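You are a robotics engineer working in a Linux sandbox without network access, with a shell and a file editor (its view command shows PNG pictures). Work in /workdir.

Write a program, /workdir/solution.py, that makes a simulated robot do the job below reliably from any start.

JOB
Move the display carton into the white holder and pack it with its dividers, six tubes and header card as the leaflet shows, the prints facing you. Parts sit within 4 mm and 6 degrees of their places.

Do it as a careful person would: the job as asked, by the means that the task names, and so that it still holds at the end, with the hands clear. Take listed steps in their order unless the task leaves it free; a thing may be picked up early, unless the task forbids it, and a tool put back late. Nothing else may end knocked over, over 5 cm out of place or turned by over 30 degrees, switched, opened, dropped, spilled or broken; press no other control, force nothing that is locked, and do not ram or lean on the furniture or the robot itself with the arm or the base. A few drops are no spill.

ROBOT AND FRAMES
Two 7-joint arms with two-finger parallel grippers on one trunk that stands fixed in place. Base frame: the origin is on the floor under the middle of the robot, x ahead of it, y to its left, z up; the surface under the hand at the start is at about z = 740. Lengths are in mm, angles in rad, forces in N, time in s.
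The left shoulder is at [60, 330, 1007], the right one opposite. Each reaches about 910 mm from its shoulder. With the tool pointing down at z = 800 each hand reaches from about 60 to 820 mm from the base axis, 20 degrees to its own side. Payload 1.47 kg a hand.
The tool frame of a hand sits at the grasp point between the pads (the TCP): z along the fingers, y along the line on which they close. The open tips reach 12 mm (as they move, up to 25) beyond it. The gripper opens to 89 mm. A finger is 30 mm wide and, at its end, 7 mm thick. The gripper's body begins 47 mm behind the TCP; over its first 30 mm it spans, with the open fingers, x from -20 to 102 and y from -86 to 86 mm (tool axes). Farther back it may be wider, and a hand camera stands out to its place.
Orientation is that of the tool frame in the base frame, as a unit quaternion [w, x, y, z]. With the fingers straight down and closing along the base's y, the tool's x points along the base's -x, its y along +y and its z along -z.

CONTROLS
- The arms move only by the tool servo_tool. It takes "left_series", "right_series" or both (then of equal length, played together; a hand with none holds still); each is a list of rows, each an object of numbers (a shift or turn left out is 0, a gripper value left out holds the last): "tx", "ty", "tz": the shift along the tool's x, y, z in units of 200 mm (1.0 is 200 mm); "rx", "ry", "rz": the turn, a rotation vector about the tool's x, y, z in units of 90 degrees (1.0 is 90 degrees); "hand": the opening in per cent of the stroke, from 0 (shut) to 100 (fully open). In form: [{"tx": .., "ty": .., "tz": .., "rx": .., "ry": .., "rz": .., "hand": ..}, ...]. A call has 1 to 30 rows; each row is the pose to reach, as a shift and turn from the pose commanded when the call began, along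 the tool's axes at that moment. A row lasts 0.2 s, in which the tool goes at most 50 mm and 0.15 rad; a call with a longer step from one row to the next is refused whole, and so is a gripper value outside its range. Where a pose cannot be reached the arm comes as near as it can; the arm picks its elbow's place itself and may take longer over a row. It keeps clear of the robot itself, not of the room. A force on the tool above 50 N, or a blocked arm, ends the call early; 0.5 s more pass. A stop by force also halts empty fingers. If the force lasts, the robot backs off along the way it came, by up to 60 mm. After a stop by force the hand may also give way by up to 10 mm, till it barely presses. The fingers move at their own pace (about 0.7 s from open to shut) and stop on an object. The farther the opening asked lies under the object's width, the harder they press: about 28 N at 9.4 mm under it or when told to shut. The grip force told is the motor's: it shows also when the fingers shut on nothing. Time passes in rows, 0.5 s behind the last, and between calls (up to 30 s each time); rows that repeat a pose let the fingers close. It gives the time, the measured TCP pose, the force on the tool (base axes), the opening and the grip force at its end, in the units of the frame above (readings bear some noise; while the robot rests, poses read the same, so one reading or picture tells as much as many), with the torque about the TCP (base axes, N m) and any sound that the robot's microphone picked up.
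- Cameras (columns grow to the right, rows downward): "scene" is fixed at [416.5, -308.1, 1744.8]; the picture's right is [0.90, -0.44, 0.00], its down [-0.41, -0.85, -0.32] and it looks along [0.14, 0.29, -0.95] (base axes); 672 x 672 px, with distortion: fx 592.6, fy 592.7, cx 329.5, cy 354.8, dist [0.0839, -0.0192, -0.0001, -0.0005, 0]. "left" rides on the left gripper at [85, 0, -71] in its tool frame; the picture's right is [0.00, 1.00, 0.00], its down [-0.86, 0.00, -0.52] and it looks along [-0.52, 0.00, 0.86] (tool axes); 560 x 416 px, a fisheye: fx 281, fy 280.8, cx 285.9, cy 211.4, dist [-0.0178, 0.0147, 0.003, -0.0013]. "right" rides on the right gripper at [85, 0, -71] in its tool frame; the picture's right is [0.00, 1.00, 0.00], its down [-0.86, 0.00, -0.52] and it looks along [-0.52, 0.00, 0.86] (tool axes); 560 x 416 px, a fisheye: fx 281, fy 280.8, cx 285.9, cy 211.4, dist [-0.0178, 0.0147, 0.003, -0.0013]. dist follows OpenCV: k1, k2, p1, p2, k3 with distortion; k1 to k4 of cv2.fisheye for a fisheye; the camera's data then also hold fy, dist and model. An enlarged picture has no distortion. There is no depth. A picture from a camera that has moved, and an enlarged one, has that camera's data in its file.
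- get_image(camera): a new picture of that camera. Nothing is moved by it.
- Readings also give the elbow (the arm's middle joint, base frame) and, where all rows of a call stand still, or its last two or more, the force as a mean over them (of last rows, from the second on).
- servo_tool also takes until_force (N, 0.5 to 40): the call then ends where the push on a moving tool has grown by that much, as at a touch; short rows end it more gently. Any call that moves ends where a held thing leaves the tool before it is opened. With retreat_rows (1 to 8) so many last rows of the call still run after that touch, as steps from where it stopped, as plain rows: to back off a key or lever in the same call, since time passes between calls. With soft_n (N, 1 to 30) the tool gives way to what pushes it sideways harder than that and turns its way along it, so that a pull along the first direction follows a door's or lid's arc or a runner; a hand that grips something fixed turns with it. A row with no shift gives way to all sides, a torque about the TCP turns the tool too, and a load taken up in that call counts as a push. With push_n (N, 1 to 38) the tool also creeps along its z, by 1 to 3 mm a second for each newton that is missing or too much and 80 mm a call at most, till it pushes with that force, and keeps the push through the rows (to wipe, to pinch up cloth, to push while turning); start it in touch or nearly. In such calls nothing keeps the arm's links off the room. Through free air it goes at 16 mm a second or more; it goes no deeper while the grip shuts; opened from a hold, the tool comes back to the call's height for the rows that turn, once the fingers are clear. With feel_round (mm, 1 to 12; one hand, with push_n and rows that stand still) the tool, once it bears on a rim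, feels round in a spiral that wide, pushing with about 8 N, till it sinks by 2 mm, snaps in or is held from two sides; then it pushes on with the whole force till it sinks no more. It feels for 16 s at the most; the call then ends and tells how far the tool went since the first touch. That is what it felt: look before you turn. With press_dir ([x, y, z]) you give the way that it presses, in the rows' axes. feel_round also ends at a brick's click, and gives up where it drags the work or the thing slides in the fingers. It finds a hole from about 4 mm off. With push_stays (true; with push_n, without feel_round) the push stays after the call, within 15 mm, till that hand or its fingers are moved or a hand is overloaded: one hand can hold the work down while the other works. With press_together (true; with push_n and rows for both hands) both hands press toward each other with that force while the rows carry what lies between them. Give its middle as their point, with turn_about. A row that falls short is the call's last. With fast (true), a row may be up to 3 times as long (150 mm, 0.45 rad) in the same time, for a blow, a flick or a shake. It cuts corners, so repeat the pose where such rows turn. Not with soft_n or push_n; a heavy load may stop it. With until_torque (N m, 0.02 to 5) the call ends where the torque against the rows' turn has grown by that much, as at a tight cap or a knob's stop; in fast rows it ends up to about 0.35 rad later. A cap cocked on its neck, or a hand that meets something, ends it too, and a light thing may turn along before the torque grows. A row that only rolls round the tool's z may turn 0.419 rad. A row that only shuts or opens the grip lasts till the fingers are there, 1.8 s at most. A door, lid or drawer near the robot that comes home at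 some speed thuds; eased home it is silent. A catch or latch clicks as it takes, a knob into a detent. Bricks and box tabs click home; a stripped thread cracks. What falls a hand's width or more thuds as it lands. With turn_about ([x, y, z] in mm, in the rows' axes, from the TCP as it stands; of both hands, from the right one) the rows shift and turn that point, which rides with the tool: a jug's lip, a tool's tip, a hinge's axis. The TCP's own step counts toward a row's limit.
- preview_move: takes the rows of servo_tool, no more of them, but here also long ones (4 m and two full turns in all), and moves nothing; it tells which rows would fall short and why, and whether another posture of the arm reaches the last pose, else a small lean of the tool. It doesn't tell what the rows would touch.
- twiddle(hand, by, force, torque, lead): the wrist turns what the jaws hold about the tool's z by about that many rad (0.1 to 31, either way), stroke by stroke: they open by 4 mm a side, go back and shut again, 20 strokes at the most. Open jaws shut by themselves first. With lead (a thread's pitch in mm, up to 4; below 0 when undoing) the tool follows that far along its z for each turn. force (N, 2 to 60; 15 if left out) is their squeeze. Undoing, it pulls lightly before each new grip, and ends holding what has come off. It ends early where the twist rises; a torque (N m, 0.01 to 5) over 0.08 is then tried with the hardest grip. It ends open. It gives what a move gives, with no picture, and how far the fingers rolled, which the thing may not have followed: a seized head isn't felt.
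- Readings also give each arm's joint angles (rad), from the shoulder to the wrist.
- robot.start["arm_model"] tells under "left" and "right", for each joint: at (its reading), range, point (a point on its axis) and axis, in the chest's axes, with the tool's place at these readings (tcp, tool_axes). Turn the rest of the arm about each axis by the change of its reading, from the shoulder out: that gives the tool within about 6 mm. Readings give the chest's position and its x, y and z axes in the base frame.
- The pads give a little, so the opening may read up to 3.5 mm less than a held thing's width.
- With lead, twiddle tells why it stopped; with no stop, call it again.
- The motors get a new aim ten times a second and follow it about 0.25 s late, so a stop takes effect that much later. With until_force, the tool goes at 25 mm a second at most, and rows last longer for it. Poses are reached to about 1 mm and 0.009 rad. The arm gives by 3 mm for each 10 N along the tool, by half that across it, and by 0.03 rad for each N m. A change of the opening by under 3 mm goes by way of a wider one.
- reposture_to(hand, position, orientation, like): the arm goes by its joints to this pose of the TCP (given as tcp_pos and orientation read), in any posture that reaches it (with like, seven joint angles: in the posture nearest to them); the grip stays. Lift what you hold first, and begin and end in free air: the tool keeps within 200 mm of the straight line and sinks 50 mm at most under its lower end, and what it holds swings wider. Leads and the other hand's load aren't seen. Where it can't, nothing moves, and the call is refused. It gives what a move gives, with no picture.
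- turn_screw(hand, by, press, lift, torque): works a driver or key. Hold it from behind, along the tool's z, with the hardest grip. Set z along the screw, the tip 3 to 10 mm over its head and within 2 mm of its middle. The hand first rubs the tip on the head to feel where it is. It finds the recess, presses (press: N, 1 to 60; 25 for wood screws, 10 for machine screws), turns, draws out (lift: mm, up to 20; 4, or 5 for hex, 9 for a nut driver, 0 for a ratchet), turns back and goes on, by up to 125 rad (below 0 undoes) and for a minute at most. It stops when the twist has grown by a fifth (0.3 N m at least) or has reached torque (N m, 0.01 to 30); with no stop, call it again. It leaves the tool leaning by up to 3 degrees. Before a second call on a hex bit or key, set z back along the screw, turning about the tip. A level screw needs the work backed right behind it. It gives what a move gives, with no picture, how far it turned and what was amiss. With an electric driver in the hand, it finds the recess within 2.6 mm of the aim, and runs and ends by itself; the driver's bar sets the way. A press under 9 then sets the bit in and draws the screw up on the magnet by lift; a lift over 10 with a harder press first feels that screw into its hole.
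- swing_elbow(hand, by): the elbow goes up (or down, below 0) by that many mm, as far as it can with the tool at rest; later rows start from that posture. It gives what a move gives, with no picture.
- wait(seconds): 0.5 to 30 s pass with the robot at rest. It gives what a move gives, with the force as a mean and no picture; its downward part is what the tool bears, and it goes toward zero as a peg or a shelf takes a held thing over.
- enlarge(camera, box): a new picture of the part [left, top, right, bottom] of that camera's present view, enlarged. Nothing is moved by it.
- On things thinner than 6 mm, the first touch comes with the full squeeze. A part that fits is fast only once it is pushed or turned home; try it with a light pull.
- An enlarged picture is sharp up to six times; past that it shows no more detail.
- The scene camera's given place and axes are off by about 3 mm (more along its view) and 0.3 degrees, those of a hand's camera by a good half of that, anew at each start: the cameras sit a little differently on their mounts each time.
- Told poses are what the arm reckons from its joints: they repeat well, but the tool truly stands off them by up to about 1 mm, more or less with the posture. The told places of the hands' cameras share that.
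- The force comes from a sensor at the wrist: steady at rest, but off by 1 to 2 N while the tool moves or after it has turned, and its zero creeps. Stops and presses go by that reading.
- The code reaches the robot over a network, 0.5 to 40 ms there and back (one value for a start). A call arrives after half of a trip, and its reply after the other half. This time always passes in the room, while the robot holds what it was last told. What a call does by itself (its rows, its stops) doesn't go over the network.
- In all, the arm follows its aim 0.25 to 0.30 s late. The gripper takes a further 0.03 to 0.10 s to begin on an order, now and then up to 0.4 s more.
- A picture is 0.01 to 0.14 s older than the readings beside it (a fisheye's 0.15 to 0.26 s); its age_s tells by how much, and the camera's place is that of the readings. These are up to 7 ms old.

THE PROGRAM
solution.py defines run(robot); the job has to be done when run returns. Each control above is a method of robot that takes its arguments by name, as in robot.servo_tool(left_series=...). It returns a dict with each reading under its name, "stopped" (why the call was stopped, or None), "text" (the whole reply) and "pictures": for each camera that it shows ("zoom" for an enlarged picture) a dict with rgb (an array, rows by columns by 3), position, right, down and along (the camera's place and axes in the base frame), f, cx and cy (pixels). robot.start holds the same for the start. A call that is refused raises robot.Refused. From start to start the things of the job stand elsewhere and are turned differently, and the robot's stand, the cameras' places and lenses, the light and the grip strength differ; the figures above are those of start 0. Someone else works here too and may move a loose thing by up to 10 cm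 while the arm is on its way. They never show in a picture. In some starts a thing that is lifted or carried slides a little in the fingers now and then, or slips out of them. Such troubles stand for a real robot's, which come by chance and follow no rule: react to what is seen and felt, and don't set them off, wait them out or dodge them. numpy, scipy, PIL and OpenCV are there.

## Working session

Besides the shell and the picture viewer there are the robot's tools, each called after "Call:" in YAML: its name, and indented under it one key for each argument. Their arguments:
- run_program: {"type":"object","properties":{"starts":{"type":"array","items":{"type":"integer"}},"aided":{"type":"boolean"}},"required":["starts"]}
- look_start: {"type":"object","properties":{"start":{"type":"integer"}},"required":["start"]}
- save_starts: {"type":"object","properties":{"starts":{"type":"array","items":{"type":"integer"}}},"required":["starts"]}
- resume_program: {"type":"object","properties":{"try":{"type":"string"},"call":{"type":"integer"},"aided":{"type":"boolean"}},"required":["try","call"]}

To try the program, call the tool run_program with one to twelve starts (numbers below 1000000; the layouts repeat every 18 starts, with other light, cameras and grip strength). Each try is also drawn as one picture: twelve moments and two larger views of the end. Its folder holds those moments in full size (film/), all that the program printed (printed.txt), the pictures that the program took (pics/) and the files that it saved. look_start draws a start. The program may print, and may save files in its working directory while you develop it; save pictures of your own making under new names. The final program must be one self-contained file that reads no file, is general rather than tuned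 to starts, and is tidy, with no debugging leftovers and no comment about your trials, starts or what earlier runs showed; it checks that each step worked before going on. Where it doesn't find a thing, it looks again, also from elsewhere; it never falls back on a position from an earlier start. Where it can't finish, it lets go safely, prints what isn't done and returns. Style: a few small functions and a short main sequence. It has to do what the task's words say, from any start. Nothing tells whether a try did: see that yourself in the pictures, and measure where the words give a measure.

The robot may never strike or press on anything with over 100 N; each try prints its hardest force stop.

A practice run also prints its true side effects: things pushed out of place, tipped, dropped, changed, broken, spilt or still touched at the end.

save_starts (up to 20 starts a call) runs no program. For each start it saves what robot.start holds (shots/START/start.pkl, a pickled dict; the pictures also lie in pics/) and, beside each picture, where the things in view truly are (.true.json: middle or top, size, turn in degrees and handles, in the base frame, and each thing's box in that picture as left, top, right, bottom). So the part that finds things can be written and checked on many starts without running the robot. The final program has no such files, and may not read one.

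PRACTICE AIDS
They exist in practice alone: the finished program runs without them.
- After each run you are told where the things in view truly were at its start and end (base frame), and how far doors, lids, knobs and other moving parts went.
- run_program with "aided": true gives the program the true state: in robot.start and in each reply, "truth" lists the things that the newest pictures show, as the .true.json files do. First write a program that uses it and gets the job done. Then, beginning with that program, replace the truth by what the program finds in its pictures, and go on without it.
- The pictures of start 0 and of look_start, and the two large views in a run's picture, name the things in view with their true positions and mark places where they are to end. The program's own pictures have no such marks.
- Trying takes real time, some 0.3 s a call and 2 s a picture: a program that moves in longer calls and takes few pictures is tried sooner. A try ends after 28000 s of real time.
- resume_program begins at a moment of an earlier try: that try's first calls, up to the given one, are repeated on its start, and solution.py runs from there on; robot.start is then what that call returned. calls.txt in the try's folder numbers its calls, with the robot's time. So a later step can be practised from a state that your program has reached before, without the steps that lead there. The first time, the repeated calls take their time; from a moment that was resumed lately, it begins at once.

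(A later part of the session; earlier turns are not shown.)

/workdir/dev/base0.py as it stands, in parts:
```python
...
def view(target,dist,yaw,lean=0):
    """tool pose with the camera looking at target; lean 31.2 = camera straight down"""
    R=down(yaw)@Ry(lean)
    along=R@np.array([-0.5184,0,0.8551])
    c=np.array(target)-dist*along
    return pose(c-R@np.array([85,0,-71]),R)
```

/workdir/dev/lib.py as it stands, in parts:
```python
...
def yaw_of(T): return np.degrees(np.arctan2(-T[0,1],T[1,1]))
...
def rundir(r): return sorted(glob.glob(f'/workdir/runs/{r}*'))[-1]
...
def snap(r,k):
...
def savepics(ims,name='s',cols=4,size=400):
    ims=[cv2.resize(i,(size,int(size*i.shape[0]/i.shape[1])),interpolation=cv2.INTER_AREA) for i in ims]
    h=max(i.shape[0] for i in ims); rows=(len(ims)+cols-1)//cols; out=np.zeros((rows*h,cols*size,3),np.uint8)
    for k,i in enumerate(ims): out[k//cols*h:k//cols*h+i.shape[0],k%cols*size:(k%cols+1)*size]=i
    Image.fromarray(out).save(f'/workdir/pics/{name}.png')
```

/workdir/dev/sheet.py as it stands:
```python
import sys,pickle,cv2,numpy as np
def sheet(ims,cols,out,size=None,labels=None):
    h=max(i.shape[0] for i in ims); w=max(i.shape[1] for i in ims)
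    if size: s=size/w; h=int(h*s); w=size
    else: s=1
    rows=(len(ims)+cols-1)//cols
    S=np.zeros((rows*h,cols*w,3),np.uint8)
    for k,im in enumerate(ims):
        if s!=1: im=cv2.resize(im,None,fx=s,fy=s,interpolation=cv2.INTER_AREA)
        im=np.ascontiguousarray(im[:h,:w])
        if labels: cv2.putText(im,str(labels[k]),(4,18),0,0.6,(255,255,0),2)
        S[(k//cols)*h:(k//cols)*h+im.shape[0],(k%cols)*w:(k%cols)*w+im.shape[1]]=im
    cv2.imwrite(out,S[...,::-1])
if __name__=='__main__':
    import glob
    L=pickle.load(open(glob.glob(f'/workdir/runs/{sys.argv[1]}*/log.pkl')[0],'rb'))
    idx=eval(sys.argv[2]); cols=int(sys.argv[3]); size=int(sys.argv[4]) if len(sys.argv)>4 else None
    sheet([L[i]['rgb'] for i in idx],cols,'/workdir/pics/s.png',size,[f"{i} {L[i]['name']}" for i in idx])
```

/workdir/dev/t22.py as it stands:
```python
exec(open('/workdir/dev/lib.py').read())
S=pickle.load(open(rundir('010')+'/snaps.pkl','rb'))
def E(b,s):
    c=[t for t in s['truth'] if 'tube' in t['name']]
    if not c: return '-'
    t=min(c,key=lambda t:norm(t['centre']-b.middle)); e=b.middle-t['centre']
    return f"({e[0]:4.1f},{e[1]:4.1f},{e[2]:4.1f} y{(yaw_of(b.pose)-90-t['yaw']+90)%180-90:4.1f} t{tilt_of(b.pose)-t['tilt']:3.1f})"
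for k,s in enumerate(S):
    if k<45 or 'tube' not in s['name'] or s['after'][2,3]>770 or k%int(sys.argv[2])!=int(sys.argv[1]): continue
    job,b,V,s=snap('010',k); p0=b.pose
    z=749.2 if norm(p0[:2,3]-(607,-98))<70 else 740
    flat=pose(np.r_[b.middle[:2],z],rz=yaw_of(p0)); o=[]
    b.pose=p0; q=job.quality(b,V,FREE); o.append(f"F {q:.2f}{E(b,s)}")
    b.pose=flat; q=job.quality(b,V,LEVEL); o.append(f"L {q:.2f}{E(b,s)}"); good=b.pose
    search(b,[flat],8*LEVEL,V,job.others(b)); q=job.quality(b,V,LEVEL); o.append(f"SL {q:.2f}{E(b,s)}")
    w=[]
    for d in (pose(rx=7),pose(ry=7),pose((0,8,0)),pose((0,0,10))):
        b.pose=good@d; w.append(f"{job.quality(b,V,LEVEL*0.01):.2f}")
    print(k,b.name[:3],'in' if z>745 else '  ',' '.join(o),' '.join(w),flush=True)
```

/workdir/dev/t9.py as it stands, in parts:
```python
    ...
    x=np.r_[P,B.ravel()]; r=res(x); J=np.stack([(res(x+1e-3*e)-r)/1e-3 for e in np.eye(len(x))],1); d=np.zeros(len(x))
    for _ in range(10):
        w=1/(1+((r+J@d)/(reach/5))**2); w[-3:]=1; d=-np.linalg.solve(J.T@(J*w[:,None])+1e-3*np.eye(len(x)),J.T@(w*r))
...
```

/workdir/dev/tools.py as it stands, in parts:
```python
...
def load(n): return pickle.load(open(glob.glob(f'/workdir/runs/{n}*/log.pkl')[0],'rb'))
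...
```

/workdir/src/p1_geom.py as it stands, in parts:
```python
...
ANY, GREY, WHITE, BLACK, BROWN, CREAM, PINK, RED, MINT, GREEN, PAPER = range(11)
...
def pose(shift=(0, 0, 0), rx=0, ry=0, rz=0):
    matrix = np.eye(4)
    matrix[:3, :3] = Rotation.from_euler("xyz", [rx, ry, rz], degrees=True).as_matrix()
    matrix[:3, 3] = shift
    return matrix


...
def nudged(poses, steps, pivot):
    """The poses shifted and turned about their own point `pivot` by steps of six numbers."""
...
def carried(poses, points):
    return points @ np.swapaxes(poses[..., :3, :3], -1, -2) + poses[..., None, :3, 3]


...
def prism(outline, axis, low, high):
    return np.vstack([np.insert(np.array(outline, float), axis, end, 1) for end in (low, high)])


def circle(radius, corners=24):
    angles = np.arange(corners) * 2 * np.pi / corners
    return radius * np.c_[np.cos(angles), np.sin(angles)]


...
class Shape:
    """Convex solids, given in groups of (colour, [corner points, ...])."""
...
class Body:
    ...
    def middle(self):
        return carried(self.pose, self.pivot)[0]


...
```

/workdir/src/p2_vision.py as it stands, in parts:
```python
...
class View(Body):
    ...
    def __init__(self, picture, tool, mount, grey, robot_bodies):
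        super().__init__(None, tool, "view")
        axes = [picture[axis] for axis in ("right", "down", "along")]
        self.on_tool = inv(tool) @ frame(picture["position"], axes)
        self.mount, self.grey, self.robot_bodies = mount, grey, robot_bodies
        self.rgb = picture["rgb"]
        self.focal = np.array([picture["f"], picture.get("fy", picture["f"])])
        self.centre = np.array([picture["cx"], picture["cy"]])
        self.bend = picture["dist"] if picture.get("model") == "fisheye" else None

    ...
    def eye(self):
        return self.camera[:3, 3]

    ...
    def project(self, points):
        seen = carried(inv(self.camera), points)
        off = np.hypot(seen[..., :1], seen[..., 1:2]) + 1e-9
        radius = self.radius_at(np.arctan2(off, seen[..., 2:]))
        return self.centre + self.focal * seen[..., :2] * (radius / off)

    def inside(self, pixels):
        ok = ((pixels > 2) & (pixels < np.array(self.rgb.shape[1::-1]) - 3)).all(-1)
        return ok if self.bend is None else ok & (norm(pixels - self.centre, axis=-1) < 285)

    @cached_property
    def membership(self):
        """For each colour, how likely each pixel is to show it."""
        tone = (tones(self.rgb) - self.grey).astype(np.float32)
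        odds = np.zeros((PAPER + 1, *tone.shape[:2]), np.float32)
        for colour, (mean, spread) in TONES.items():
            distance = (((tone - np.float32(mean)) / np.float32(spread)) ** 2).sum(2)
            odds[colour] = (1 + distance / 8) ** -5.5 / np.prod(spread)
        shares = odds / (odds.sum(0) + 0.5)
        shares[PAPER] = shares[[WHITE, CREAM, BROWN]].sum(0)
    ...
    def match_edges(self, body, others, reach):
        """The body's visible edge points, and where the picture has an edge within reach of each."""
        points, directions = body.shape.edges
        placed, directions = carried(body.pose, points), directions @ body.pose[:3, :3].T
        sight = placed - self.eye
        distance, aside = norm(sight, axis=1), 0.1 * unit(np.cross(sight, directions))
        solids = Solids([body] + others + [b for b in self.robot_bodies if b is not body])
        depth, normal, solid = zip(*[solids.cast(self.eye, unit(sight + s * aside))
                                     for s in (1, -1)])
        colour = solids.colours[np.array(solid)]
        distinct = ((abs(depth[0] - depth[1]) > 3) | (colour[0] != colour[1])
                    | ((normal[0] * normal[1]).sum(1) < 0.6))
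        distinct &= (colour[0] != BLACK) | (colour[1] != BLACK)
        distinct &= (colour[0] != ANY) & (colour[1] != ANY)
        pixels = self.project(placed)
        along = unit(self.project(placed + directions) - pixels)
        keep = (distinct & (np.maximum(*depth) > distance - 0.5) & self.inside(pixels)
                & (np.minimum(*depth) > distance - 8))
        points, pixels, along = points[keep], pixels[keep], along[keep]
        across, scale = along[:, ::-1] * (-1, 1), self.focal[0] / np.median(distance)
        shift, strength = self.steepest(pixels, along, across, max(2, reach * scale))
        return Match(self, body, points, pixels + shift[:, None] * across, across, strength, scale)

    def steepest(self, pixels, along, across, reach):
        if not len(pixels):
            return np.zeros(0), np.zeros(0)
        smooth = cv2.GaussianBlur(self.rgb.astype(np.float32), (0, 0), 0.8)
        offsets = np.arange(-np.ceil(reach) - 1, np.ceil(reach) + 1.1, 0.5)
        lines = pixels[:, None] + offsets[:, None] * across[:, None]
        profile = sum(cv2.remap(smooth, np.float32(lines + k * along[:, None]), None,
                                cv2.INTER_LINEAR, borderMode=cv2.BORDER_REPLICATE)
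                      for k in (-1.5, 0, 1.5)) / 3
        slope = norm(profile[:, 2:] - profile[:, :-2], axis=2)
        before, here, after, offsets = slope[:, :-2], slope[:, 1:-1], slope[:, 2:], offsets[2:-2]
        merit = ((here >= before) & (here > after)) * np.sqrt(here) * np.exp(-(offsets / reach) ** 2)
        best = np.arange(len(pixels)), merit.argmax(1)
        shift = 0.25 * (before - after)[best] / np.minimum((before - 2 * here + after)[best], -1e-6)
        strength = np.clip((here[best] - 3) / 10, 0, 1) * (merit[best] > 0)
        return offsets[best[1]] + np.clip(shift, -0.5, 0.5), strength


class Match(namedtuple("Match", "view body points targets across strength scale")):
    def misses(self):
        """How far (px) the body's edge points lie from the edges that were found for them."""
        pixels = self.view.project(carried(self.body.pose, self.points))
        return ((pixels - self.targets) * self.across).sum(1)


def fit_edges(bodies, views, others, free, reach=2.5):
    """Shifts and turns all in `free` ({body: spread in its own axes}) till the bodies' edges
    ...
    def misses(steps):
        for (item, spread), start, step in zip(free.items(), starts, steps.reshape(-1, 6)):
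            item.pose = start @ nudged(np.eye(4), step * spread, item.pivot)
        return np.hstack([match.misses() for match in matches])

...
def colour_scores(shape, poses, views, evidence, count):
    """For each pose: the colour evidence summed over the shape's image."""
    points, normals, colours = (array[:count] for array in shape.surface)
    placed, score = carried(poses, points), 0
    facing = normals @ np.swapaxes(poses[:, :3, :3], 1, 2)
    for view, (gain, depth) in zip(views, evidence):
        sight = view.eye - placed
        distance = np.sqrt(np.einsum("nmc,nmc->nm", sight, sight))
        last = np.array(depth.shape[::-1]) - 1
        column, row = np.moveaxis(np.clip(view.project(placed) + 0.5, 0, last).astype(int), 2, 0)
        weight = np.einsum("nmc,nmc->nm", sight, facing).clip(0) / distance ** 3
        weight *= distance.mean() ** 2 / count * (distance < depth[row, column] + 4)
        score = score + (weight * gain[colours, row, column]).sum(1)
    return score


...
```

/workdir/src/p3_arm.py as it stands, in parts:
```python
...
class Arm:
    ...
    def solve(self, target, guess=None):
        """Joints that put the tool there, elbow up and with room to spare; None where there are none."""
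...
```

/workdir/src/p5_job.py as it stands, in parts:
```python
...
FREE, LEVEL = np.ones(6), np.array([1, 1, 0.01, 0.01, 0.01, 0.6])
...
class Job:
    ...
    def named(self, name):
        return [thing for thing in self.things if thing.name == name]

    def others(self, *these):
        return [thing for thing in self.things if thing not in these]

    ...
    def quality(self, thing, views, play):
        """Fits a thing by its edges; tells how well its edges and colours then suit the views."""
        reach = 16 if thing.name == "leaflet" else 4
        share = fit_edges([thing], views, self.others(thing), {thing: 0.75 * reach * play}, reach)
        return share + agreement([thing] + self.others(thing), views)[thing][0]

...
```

```bash
cd /workdir; cp src/p2_vision.py old/p2_b.py; python - <<'EOF'
s=open('src/p2_vision.py').read()
s=s.replace('''        shift, strength = self.steepest(pixels, along, across, max(2, reach * scale))
''','''        shift, strength = self.steepest(pixels, along, across, colour[:, keep], max(2, reach * scale))
''')
s=s.replace('''    def steepest(self, pixels, along, across, reach):
''','''    def colour_change(self, lines, colours):
        """How well each place on the lines shows the change from the second colour to the first."""
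        column, row = np.moveaxis(np.clip(lines + 0.5, 0, self.last).astype(int), 2, 0)
        lead = (self.membership[colours[0][:, None], row, column]
                - self.membership[colours[1][:, None], row, column])
        change = np.clip(0.15 + lead[:, 8:] - lead[:, :-8], 0.03, 1)
        return np.where((colours[0] == colours[1])[:, None], 1, change)

    def steepest(self, pixels, along, across, colours, reach):
''')
s=s.replace('''        offsets = np.arange(-np.ceil(reach) - 1, np.ceil(reach) + 1.1, 0.5)
''','''        offsets = np.arange(-np.ceil(reach) - 2, np.ceil(reach) + 2.1, 0.5)
''')
s=s.replace('''        slope = norm(profile[:, 2:] - profile[:, :-2], axis=2)
        before, here, after, offsets = slope[:, :-2], slope[:, 1:-1], slope[:, 2:], offsets[2:-2]
        merit = ((here >= before) & (here > after)) * np.sqrt(here) * np.exp(-(offsets / reach) ** 2)
''','''        slope = norm(profile[:, 4:-2] - profile[:, 2:-4], axis=2)
        before, here, after, offsets = slope[:, :-2], slope[:, 1:-1], slope[:, 2:], offsets[4:-4]
        change = self.colour_change(lines, colours)
        merit = ((here >= before) & (here > after)) * np.sqrt(here) * change
        merit *= np.exp(-(offsets / reach) ** 2)
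''')
s=s.replace('''strength = np.clip((here[best] - 3) / 10, 0, 1) * (merit[best] > 0)''','''strength = np.clip((here[best] - 3) / 10, 0, 1) * (merit[best] > 0) * np.sqrt(change[best])''')
s=s.replace('''        self.rgb = picture["rgb"]
''','''        self.rgb = picture["rgb"]
        self.last = np.array(self.rgb.shape[1::-1]) - 1
''')
s=s.replace('''(pixels < np.array(self.rgb.shape[1::-1]) - 3)''','''(pixels < self.last - 2)''')
s=s.replace('''        last = np.array(depth.shape[::-1]) - 1
        column, row = np.moveaxis(np.clip(view.project(placed) + 0.5, 0, last).astype(int), 2, 0)
''','''        column, row = view.nearest(view.project(placed))
''')
s=s.replace('''np.moveaxis(np.clip(lines + 0.5, 0, self.last).astype(int), 2, 0)''','self.nearest(lines)')
s=s.replace('''    @cached_property
    def membership''','''    def nearest(self, pixels):
        return np.moveaxis(np.clip(pixels + 0.5, 0, self.last).astype(int), -1, 0)

    @cached_property
    def membership''')
open('src/p2_vision.py','w').write(s)
s=open('dev/t22.py').read()
s=s.replace("e=b.middle-t['centre']","e=b.middle-t['centre']-OFF")
s=s.replace("    z=749.2 if","    c=job.named('carton')[0]; tc=[t for t in s['truth'] if 'carton' in t['name']]; OFF=(c.middle-tc[0]['centre'])*(1,1,0) if tc and norm(p0[:2,3]-(607,-98))<70 else 0\n    z=749.2 if")
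open('dev/t22.py','w').write(s)
EOF
cd dev; export OMP_NUM_THREADS=1 OPENBLAS_NUM_THREADS=1; (python t22.py 0 2 > o0.txt &  python t22.py 1 2 > o1.txt; wait); sort -n o0.txt o1.txt
```

```text
45 cre    F 1.20( 0.1, 0.7,-1.5 y 2.1 t0.9) L 1.28( 0.1, 0.2, 0.0 y 0.0 t0.0) SL 1.26(-0.0, 0.1,-0.1 y-0.2 t0.3) 0.81 0.55 0.76 0.97
47 cre in F 1.23(-0.7,-0.4, 0.1 y 0.6 t0.5) L 1.15(-0.2,-0.1, 0.2 y 1.2 t0.0) SL 1.15(-0.2, 0.1, 0.3 y 1.2 t0.3) 0.95 0.68 0.84 1.12
48 cre in F 1.26(-3.5, 2.9, 0.5 y-0.4 t4.9) L 1.21(-2.5,-3.2, 0.2 y 1.7 t0.0) SL 1.38(-1.3, 0.5, 0.4 y-0.1 t0.2) 1.06 0.65 0.92 0.78
50 cre in F 1.21(-0.6,-1.5, 2.2 y-0.6 t0.7) L 1.10(-0.7,-1.1, 0.2 y-1.2 t0.0) SL 1.11(-0.8,-0.8, 0.2 y-1.3 t0.1) 0.94 0.67 0.98 1.01
51 gre    F 1.22( 2.0, 0.2, 5.8 y-3.5 t1.6) L 1.10(-1.2, 1.4, 0.0 y-0.4 t0.0) SL 1.10(-1.0, 1.3,-0.1 y-0.1 t0.1) 0.81 0.45 0.75 0.81
56 gre in F 1.25(-1.0, 0.8,-0.0 y-0.1 t0.9) L 1.19(-0.5, 0.6, 0.2 y-0.2 t0.0) SL 1.21(-0.7, 0.6, 0.1 y-0.1 t0.1) 0.82 0.46 0.98 0.99
57 pin    F 1.19( 1.4, 1.5, 5.3 y-0.4 t1.5) L 1.17(-1.7, 0.1, 0.0 y-0.1 t0.0) SL 1.17(-2.0, 0.1,-0.0 y-0.3 t0.2) 0.77 0.44 0.87 0.78
58 pin    F 1.23( 2.3, 2.9, 8.4 y-1.5 t2.0) L 1.13(-1.8, 1.2, 0.0 y-0.6 t0.0) SL 1.11(-2.1, 1.2, 0.2 y-0.4 t0.2) 0.76 0.43 0.84 0.78
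61 pin in F 1.13(-2.1, 3.3, 0.6 y-1.0 t1.3) L 1.11(-2.0, 2.9, 0.2 y-1.5 t0.0) SL 1.09(-3.0, 3.5, 0.2 y 0.6 t0.1) 0.68 0.40 0.84 0.80
62 pin in F 1.12(-3.4, 2.0, 0.8 y 0.3 t1.3) L 1.18(-2.1, 1.3, 0.2 y 0.4 t0.0) SL 1.16(-2.1, 1.5, 0.1 y 0.0 t0.1) 0.75 0.40 0.95 0.83
67 pin in F 1.14(-1.7, 2.4, 0.5 y-1.8 t0.7) L 1.12(-1.5, 2.5, 0.2 y-1.5 t0.0) SL 1.07(-2.3, 3.5, 0.2 y 0.2 t0.1) 0.70 0.45 0.86 0.82
68 pin in F 1.17(-4.5, 6.5, 2.3 y-0.5 t2.9) L 1.01(-4.1, 6.1, 0.2 y 0.1 t0.0) SL 1.17(-2.1, 2.5, 0.3 y 0.5 t0.2) 0.74 0.53 0.80 0.94
73 pin in F 1.18(-1.1, 0.5,-0.7 y 0.0 t1.7) L 1.08( 0.3,-0.6, 0.2 y-0.4 t0.0) SL 1.04(-0.1, 0.2, 0.1 y-0.6 t0.2) 0.81 0.46 0.87 0.99
74 pin in F 1.11(-2.2, 1.9, 0.6 y-0.3 t1.3) L 1.12(-1.9, 2.1, 0.2 y 0.5 t0.0) SL 1.14(-2.2, 2.5, 0.4 y 1.5 t0.1) 0.74 0.45 0.87 0.90
77 pin in F 1.16(-1.3, 1.0,-0.3 y-0.1 t1.1) L 1.09( 0.2,-0.6, 0.2 y-0.0 t0.0) SL 1.07( 0.1,-0.6, 0.2 y-0.1 t0.0) 0.78 0.43 0.91 0.92
78 cre    F 1.28( 1.1, 3.1,-2.1 y 0.5 t0.7) L 1.22( 0.8, 2.4,-0.0 y-0.3 t0.0) SL 1.23( 0.9, 2.4,-0.1 y-0.3 t0.1) 0.78 0.56 0.77 0.84
81 cre in F 1.16(-0.9,-0.0,-0.0 y 0.7 t0.2) L 1.15(-0.8,-0.1, 0.2 y 0.8 t0.0) SL 1.15(-0.8,-0.1, 0.2 y 0.7 t0.0) 0.87 0.58 0.82 1.15
82 cre in F 1.24( 0.6, 3.7,-3.1 y 0.4 t0.5) L 1.17( 0.5, 2.9, 0.2 y 1.0 t0.0) SL 1.17( 0.5, 3.0, 0.2 y 1.1 t0.0) 0.76 0.58 0.85 0.95
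85 cre in F 1.12(-0.9,-0.6, 0.2 y 0.9 t0.2) L 1.12(-0.9,-0.6, 0.2 y 0.8 t0.0) SL 1.12(-0.9,-0.6, 0.4 y 0.7 t0.0) 0.90 0.52 0.83 1.11
86 cre in F 1.29(-0.4, 4.1,-2.1 y 0.1 t2.9) L 1.18(-0.1, 1.8, 0.2 y 1.0 t0.0) SL 1.17(-0.1, 1.8, 0.2 y 0.9 t0.1) 0.76 0.60 0.85 1.00
89 cre in F 1.11(-0.2,-0.3, 0.2 y 1.5 t0.5) L 1.12(-0.2, 0.0, 0.2 y 1.4 t0.0) SL 1.12(-0.1, 0.0, 0.1 y 1.4 t0.0) 0.90 0.56 0.81 1.11
90 cre in F 1.27(-3.3, 4.3, 1.2 y-0.3 t4.8) L 1.18(-2.6,-2.9, 0.2 y 1.9 t0.0) SL 1.31(-1.1, 1.7, 0.2 y-0.3 t0.2) 1.11 0.68 0.91 0.78
93 cre in F 1.23(-2.2, 1.3, 0.4 y-2.3 t0.7) L 1.18(-1.8, 1.1, 0.2 y-2.2 t0.0) SL 1.25(-2.4, 1.9, 0.3 y-0.2 t0.2) 0.88 0.73 0.91 0.97
94 gre    F 1.22( 2.4, 0.3, 7.6 y 1.5 t2.6) L 1.16(-1.7, 2.6, 0.0 y 2.5 t0.0) SL 1.15(-1.5, 2.5,-0.0 y 2.5 t0.0) 0.93 0.43 0.81 0.80
95 gre    F 1.23( 3.3, 0.3,10.0 y-2.9 t2.3) L 1.08(-1.7, 3.0, 0.0 y 0.1 t0.0) SL 1.17(-1.1, 3.3, 0.1 y 2.7 t0.2) 0.94 0.47 0.72 0.83
98 gre in F 1.09(-0.8, 0.5, 1.3 y-0.6 t0.3) L 1.02(-0.1,-0.2, 0.2 y-0.6 t0.0) SL 1.17(-1.8, 3.3, 0.3 y 0.5 t0.1) 0.89 0.47 0.84 0.95
99 gre in F 1.03(-0.1, 0.4,-0.2 y-1.0 t0.3) L 0.94(-0.8, 1.7, 0.2 y-2.0 t0.0) SL 1.04(-3.9, 6.3, 0.3 y-0.6 t0.1) 0.78 0.47 0.69 0.71
100 gre in F 1.18(-3.4, 5.7, 4.2 y 0.6 t1.4) L 1.03(-3.6, 6.0, 0.2 y 0.3 t0.0) SL 1.13(-3.8, 5.4, 0.2 y 1.5 t0.0) 0.83 0.40 0.79 0.95
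103 gre in F 1.13(-1.4, 0.8, 1.3 y-0.6 t0.6) L 1.13(-1.2, 0.5, 0.2 y-1.2 t0.0) SL 1.14(-1.9, 2.0, 0.2 y-0.0 t0.0) 0.88 0.41 0.81 0.87
104 gre in F 1.10(-2.9, 3.8, 3.1 y-0.8 t1.3) L 1.06(-2.5, 3.4, 0.2 y-1.0 t0.0) SL 1.04(-3.2, 4.6, 0.2 y-0.5 t0.1) 0.87 0.42 0.84 0.93
107 gre in F 1.17(-0.8, 0.9, 1.5 y-0.2 t0.7) L 1.19(-0.6, 0.7, 0.2 y-0.9 t0.0) SL 1.16(-1.1, 1.8, 0.2 y-0.1 t0.0) 0.89 0.40 0.78 0.86
108 gre in F 1.23(-3.5, 5.8, 3.0 y-0.2 t2.3) L 1.08(-2.3, 3.9, 0.2 y-0.7 t0.0) SL 1.12(-3.7, 5.9, 0.3 y 0.4 t0.2) 0.83 0.41 0.83 1.05
112 gre in F 1.17(-1.1, 0.3, 0.5 y-0.0 t1.2) L 1.19(-0.8, 0.3, 0.2 y-0.6 t0.0) SL 1.16(-0.9, 0.6, 0.2 y-0.7 t0.1) 0.85 0.37 0.79 0.84
113 pin    F 1.28( 1.0, 2.4, 1.2 y 0.5 t1.1) L 1.34( 1.1, 2.4,-0.0 y 1.1 t0.0) SL 1.33( 1.0, 2.6, 0.1 y 1.3 t0.0) 0.97 0.46 0.93 1.00
118 pin in F 1.17(-2.1, 1.8, 0.8 y-1.9 t0.4) L 1.14(-1.7, 1.5, 0.2 y-2.0 t0.0) SL 1.03(-2.6, 3.3, 0.4 y-1.5 t0.1) 0.83 0.46 0.78 0.84
119 pin in F 1.14(-3.4, 4.7, 2.9 y-0.7 t0.2) L 1.03(-3.8, 5.5, 0.2 y-1.2 t0.0) SL 1.09(-2.3, 1.7, 0.2 y 1.4 t0.1) 0.84 0.37 0.77 0.93
122 pin in F 1.20(-1.4, 0.7,-0.5 y-0.5 t0.8) L 1.14(-1.0, 0.7, 0.2 y-0.9 t0.0) SL 1.17(-1.3, 1.0, 0.2 y-0.9 t0.2) 0.91 0.35 0.80 0.94
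123 pin in F 1.13(-2.2, 3.2, 2.7 y-0.3 t0.1) L 1.15(-2.3, 2.5, 0.2 y 0.6 t0.0) SL 1.13(-2.3, 2.5, 0.2 y 0.7 t0.1) 0.86 0.34 0.77 0.89
127 pin in F 1.11(-2.4, 3.0, 1.6 y-1.1 t0.9) L 1.11(-1.8, 2.3, 0.2 y-1.7 t0.0) SL 1.10(-3.3, 5.3, 0.2 y-1.7 t0.2) 0.84 0.46 0.74 0.83
```

```bash
cd /workdir/dev; cat > t20.py <<'EOF'
exec(open('/workdir/dev/lib.py').read())
ims=[]
for k,vi in ((58,1),(95,1),(45,1),(113,0),(113,1),(66,0)):
    job,b,V,s=snap('010',k); v=V[vi]
    if k!=66: b.pose=pose(np.r_[b.middle[:2],740],rz=yaw_of(b.pose)); job.quality(b,V,LEVEL); job.quality(b,V,LEVEL)
    else: b.pose=s['after']
    m=v.match_edges(b,job.others(b),2); P=v.project(carried(b.pose,m.points)); u=(P.min(0)+P.max(0))/2; h=int((P.max(0)-P.min(0)).max()/2+8)
    sc=660/(2*h); x0,y0=np.clip(u.astype(int)-h,0,560-2*h)
    im=cv2.resize(v.rgb[y0:y0+2*h,x0:x0+2*h],None,fx=sc,fy=sc,interpolation=cv2.INTER_CUBIC)
    for p in P[::2]: cv2.circle(im,tuple(np.round((p-(x0,y0)+.5)*sc-.5).astype(int)),1,(0,0,255),-1)
    ims.append(im)
savepics(ims,cols=3,size=660)
EOF
python t20.py
```

```text
(no output)
```

View /workdir/pics/s.png

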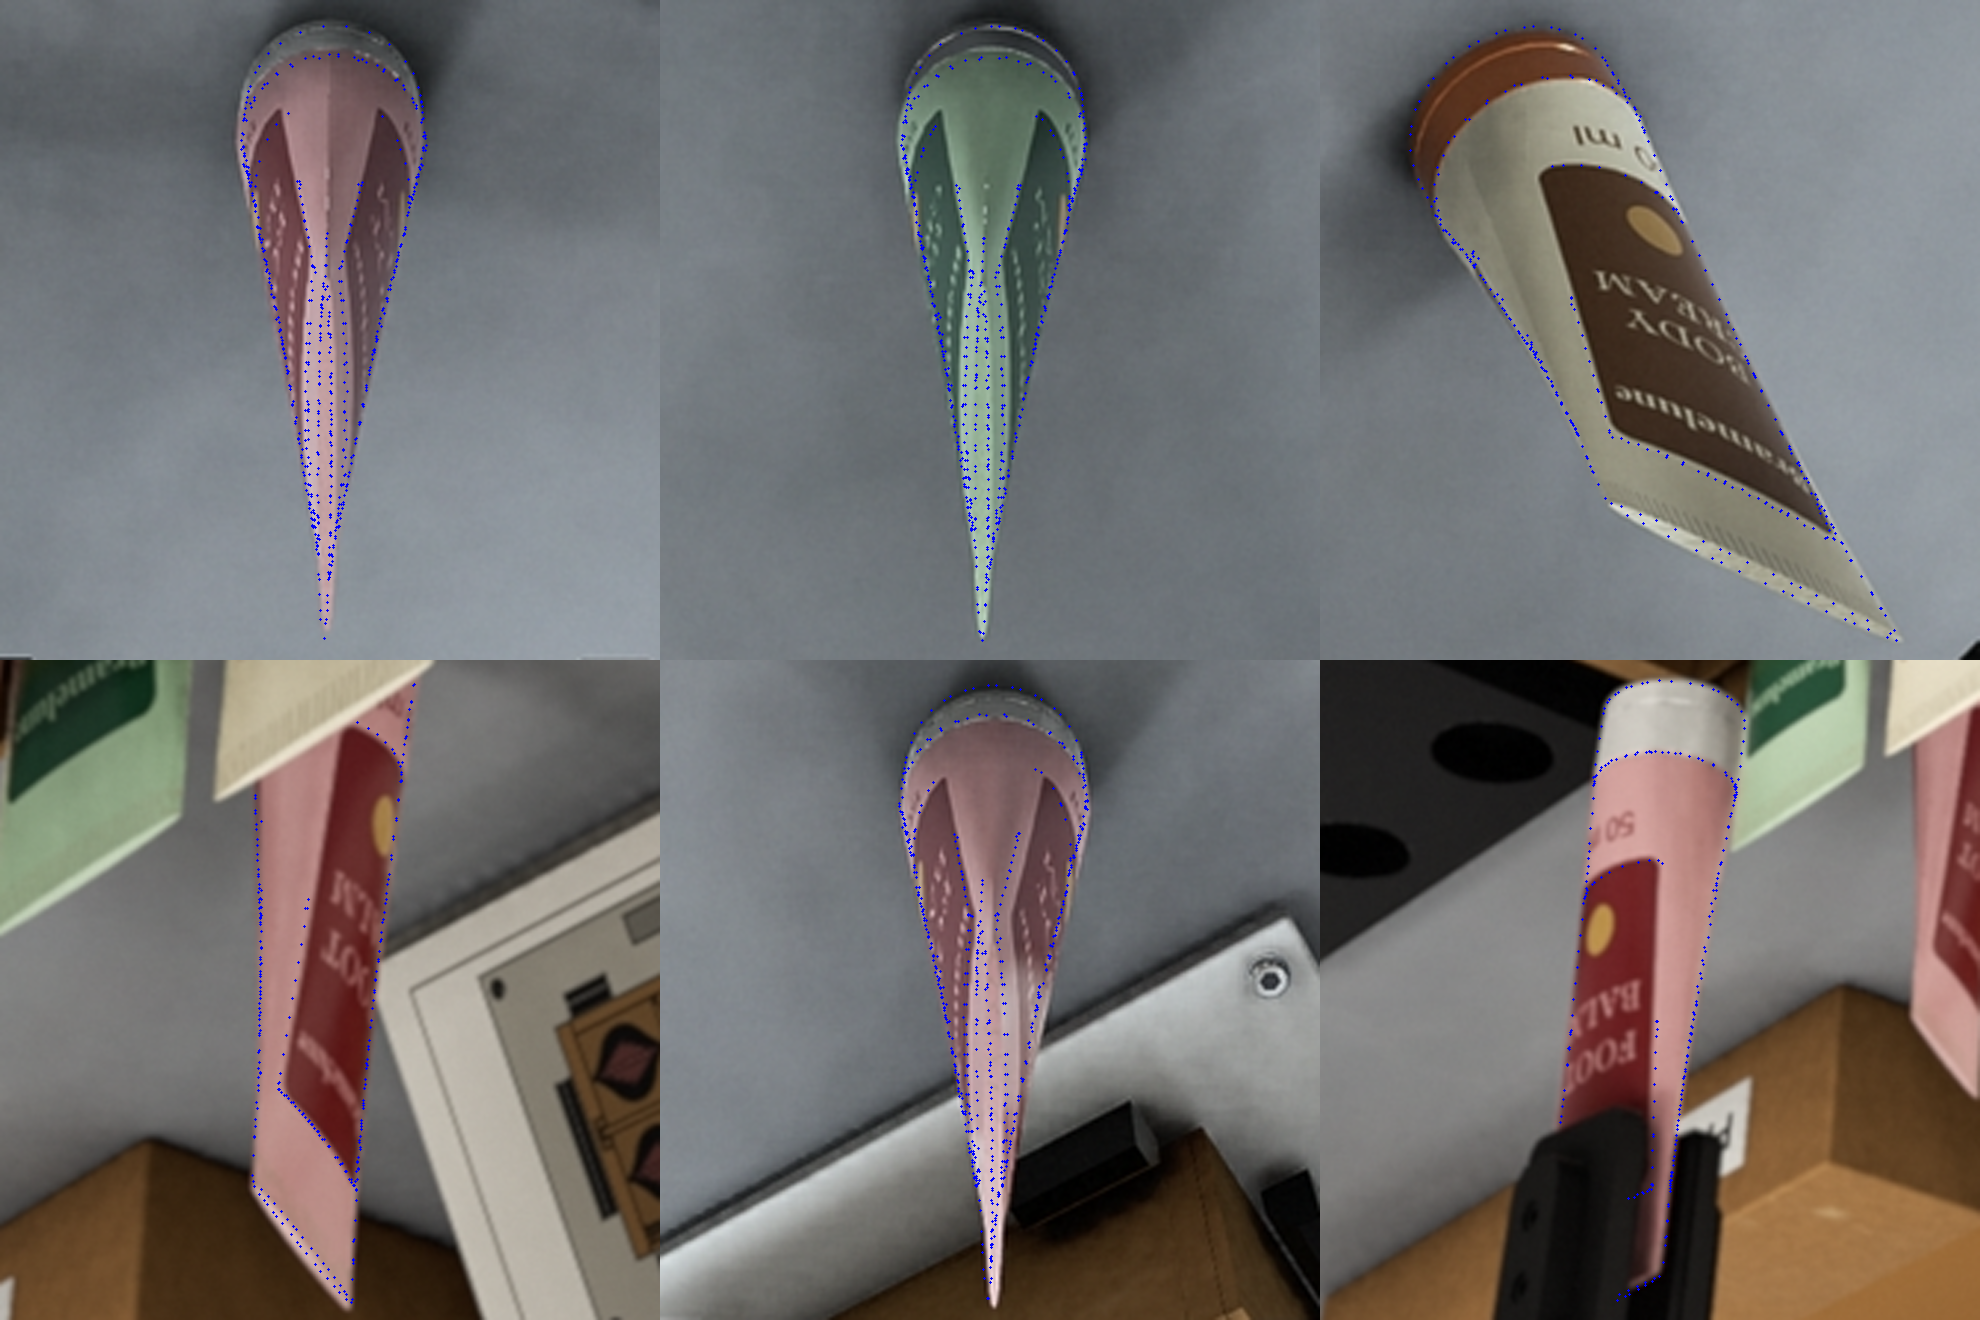

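```bash
cd /workdir; sed -i 's/norm(sight, axis=1), 0.1 \* unit(np.cross/norm(sight, axis=1), 0.03 * unit(np.cross/' src/p2_vision.py; cd dev; cat > t23.py <<'EOF'
exec(open('/workdir/dev/lib.py').read())
from scipy.optimize import least_squares
ZS=[16,39,72,102,118]
P0=dict(t0=14.7,t1=11.3,t2=6.5,t3=2.2,t4=0.7,w0=14.7,w1=16.4,w2=19,w3=21.2,w4=22,l0=13.4,l1=15.5,l2=17.4,zb=39,zt=102,cr=15,ch=16,top=118,p=1.0)
def section(P,z,half=None,coat=0):
    t=np.interp(z,ZS,[P[f't{i}'] for i in range(5)]); w=np.interp(z,ZS,[P[f'w{i}'] for i in range(5)])
    s=np.sin(np.radians([0,14,28,42,55,72,90])) if half is None else np.sin(np.arcsin(half/w)*np.array([0,.25,.5,.75,1]))
    p=np.interp(z,[16,72],[1,P['p']])
    return [(a*(t*(1-k*k)**(p/2)+coat),b*w*k,z) for k in s for a in(1,-1) for b in (1,-1)]
def pieces(P):
    cap=prism(circle(P['cr']),2,0,P['ch']); zs=[P['ch'],39,72,102,P['top']]
    body=[np.array(section(P,a)+section(P,b)) for a,b in zip(zs,zs[1:])]
    L=[(P['zb'],P['l0']),(72,P['l1']),(P['zt'],P['l2'])]
    lab=[np.array(section(P,*a,0.3)+section(P,*b,0.3)) for a,b in zip(L,L[1:])]
    return [cap],body,lab
COL={'cream':(BROWN,CREAM,BROWN),'green':(GREY,MINT,GREEN),'pink':(WHITE,PINK,RED)}
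def shape(P,name): return Shape(*zip(COL[name.split()[0]],pieces(P)))
def flat(P): return np.vstack([a for g in pieces(P) for a in g])
def weights(P,sh,pts):
    # express each edge point as a blend of two corner points
    C=flat(P); off=np.cumsum([0]+[len(h.points) for h in sh.hulls]); segs=[]
    for h,o in zip(sh.hulls,off):
        for f in h.simplices:
            segs+=[(f[0]+o,f[1]+o),(f[1]+o,f[2]+o),(f[0]+o,f[2]+o)]
    segs=np.unique(np.sort(segs,1),axis=0); A,B=C[segs[:,0]],C[segs[:,1]]; D=B-A
    u=(((pts[:,None]-A)*D).sum(2)/((D*D).sum(1)+1e-9)).clip(0,1); d=norm(pts[:,None]-A-u[...,None]*D,axis=2); k=d.argmin(1)
    return segs[k],u[np.arange(len(k)),k][:,None]
items=[]
S=pickle.load(open(rundir('010')+'/snaps.pkl','rb'))
for k in (45,46,49,51,52,55,57,58,59,60,66,78,79,94,95,96,113,114,117,47,50,56,81,93):
    job,b,V,s=snap('010',k); t=min([t for t in s['truth'] if 'tube' in t['name']],key=lambda t:norm(t['centre']-carried(s['after'],b.pivot)[0]))
    hand=t['centre'][2]>830
    for v in V:
        T=s['after'].copy() if hand else pose(np.r_[np.add(t['centre'][:2],(0.5,1.5)),t['centre'][2]-59],rz=yaw_of(s['after']))
        T[2,3]=t['centre'][2]-59+0.3
        bb=Body(b.shape,T,b.name)
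        if len(v.match_edges(bb,job.others(b),2).points)>120: items.append([bb,v,job.others(b),np.array([3,3,.5,1,1,3]) if hand else np.array([3,3,.3,.05,.05,2]),T])
print(len(items)); P=dict(P0); keys=list(P)
for it in range(7):
    H=np.diag([1/(0.3 if k=='p' else 2)**2 for k in keys]); g=H@np.array([P[k]-P0[k] for k in keys]); tot=[]
    dC=[(flat({**P,k:P[k]+1e-3})-flat(P))/1e-3 for k in keys]; SH={n:shape(P,n) for n in COL}
    for item in items:
        b,v,oth,sp,T=item; b.shape=SH[b.name.split()[0]]; 
        b.pose=b.pose.copy(); b.pose[2,3]=T[2,3]
        fit_edges([b],[v],oth,{b:sp},2.5 if it<2 else 1.5)
        m=v.match_edges(b,oth,1.5); r=m.misses()/m.scale; w=m.strength/(1+(r/0.4)**2)
        sg,u=weights(P,b.shape,m.points)
        f=lambda pts,T=b.pose:((v.project(carried(T,pts))-m.targets)*m.across).sum(1)/m.scale
        J=np.array([(f(m.points+1e-2*(d[sg[:,0]]*(1-u)+d[sg[:,1]]*u))-r)/1e-2 for d in dC]).T
        K=np.array([(f(m.points,b.pose@nudged(np.eye(4),e*sp*1e-2,b.pivot))-r)/1e-2 for e in np.eye(6)]).T
        JW,KW=J.T*w,K.T*w; Ki=inv(KW@K+np.eye(6))
        H+=JW@J-JW@K@Ki@KW@J; g+=JW@r-JW@K@Ki@KW@r; tot.append(np.mean(abs(r)<0.4))
    d=-np.linalg.solve(H,g); P={k:P[k]+1.3*x for k,x in zip(keys,d)}
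    print(round(np.mean(tot),3),' '.join(f'{k}={x:.2f}' for k,x in P.items()),flush=True)
EOF
python t23.py
```

```text
43
0.543 t0=15.21 t1=11.54 t2=6.75 t3=2.39 t4=1.01 w0=15.00 w1=16.81 w2=19.25 w3=21.18 w4=21.98 l0=13.63 l1=15.39 l2=16.86 zb=39.16 zt=102.00 cr=15.03 ch=16.55 top=118.53 p=0.98
0.681 t0=15.36 t1=11.78 t2=6.94 t3=2.59 t4=1.10 w0=14.92 w1=16.80 w2=19.77 w3=21.41 w4=22.27 l0=13.53 l1=15.41 l2=16.93 zb=39.33 zt=102.07 cr=14.97 ch=16.62 top=118.60 p=1.06
0.756 t0=15.35 t1=11.92 t2=7.04 t3=2.70 t4=1.12 w0=14.95 w1=16.81 w2=20.10 w3=21.63 w4=22.43 l0=13.53 l1=15.46 l2=17.04 zb=39.28 zt=101.72 cr=15.00 ch=16.54 top=118.18 p=1.14
0.771 t0=15.32 t1=11.99 t2=7.06 t3=2.65 t4=1.14 w0=15.05 w1=16.89 w2=20.51 w3=21.74 w4=22.43 l0=13.43 l1=15.50 l2=16.95 zb=39.26 zt=101.57 cr=15.03 ch=16.53 top=118.04 p=1.23
0.781 t0=15.32 t1=11.99 t2=7.07 t3=2.60 t4=1.15 w0=15.07 w1=17.02 w2=20.67 w3=21.77 w4=22.49 l0=13.49 l1=15.50 l2=16.90 zb=39.22 zt=101.43 cr=15.04 ch=16.51 top=117.95 p=1.26
0.781 t0=15.32 t1=11.98 t2=7.08 t3=2.63 t4=1.16 w0=15.08 w1=17.34 w2=21.17 w3=21.82 w4=22.59 l0=13.59 l1=15.49 l2=16.86 zb=39.25 zt=101.48 cr=15.05 ch=16.53 top=118.02 p=1.37
0.79 t0=15.32 t1=11.99 t2=7.10 t3=2.67 t4=1.16 w0=15.08 w1=17.44 w2=21.48 w3=21.96 w4=22.71 l0=13.67 l1=15.53 l2=16.93 zb=39.25 zt=101.55 cr=15.04 ch=16.53 top=118.07 p=1.42
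```

```bash
cd /workdir/dev; python - <<'EOF'
s=open('t23.py').read()
s=s.replace("P0=dict(t0=14.7,t1=11.3,t2=6.5,t3=2.2,t4=0.7,w0=14.7,w1=16.4,w2=19,w3=21.2,w4=22,l0=13.4,l1=15.5,l2=17.4,zb=39,zt=102,cr=15,ch=16,top=118,p=1.0)",
"P0=dict(t0=15.3,t1=12,t2=7.1,t3=2.7,t4=1.15,w0=15.1,w1=17.8,w2=21.7,w3=22.3,w4=23,l0=13.7,l1=15.5,l2=16.9,zb=39.2,zt=101.5,cr=15,ch=16.5,top=118,p=1.6,p1=1.3)")
s=s.replace("p=np.interp(z,[16,72],[1,P['p']])","p=np.interp(z,[16,39,72],[1,P['p1'],P['p']])").replace("0.3 if k=='p' else 2","0.5 if k[0]=='p' else 2").replace("range(7)","range(10)").replace("2.5 if it<2","2.5 if it<1")
open('t23.py','w').write(s)
EOF
python t23.py | tail -5
```

```text
0.8 t0=15.33 t1=12.01 t2=7.09 t3=2.72 t4=1.18 w0=15.15 w1=18.23 w2=21.86 w3=22.04 w4=22.85 l0=13.77 l1=15.54 l2=16.98 zb=39.25 zt=101.58 cr=15.01 ch=16.61 top=118.06 p=1.50 p1=1.33
0.8 t0=15.33 t1=12.01 t2=7.09 t3=2.72 t4=1.18 w0=15.15 w1=18.24 w2=21.86 w3=22.05 w4=22.85 l0=13.76 l1=15.55 l2=16.99 zb=39.25 zt=101.59 cr=15.01 ch=16.62 top=118.07 p=1.50 p1=1.33
0.801 t0=15.33 t1=12.01 t2=7.09 t3=2.72 t4=1.17 w0=15.15 w1=18.23 w2=21.86 w3=22.06 w4=22.86 l0=13.75 l1=15.55 l2=16.98 zb=39.24 zt=101.59 cr=15.01 ch=16.62 top=118.08 p=1.50 p1=1.33
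0.801 t0=15.33 t1=12.01 t2=7.09 t3=2.72 t4=1.17 w0=15.15 w1=18.24 w2=21.86 w3=22.05 w4=22.86 l0=13.75 l1=15.55 l2=16.98 zb=39.25 zt=101.60 cr=15.01 ch=16.62 top=118.09 p=1.50 p1=1.34
0.802 t0=15.33 t1=12.01 t2=7.09 t3=2.72 t4=1.17 w0=15.15 w1=18.24 w2=21.87 w3=22.05 w4=22.85 l0=13.75 l1=15.55 l2=16.98 zb=39.25 zt=101.61 cr=15.01 ch=16.62 top=118.10 p=1.50 p1=1.34
```

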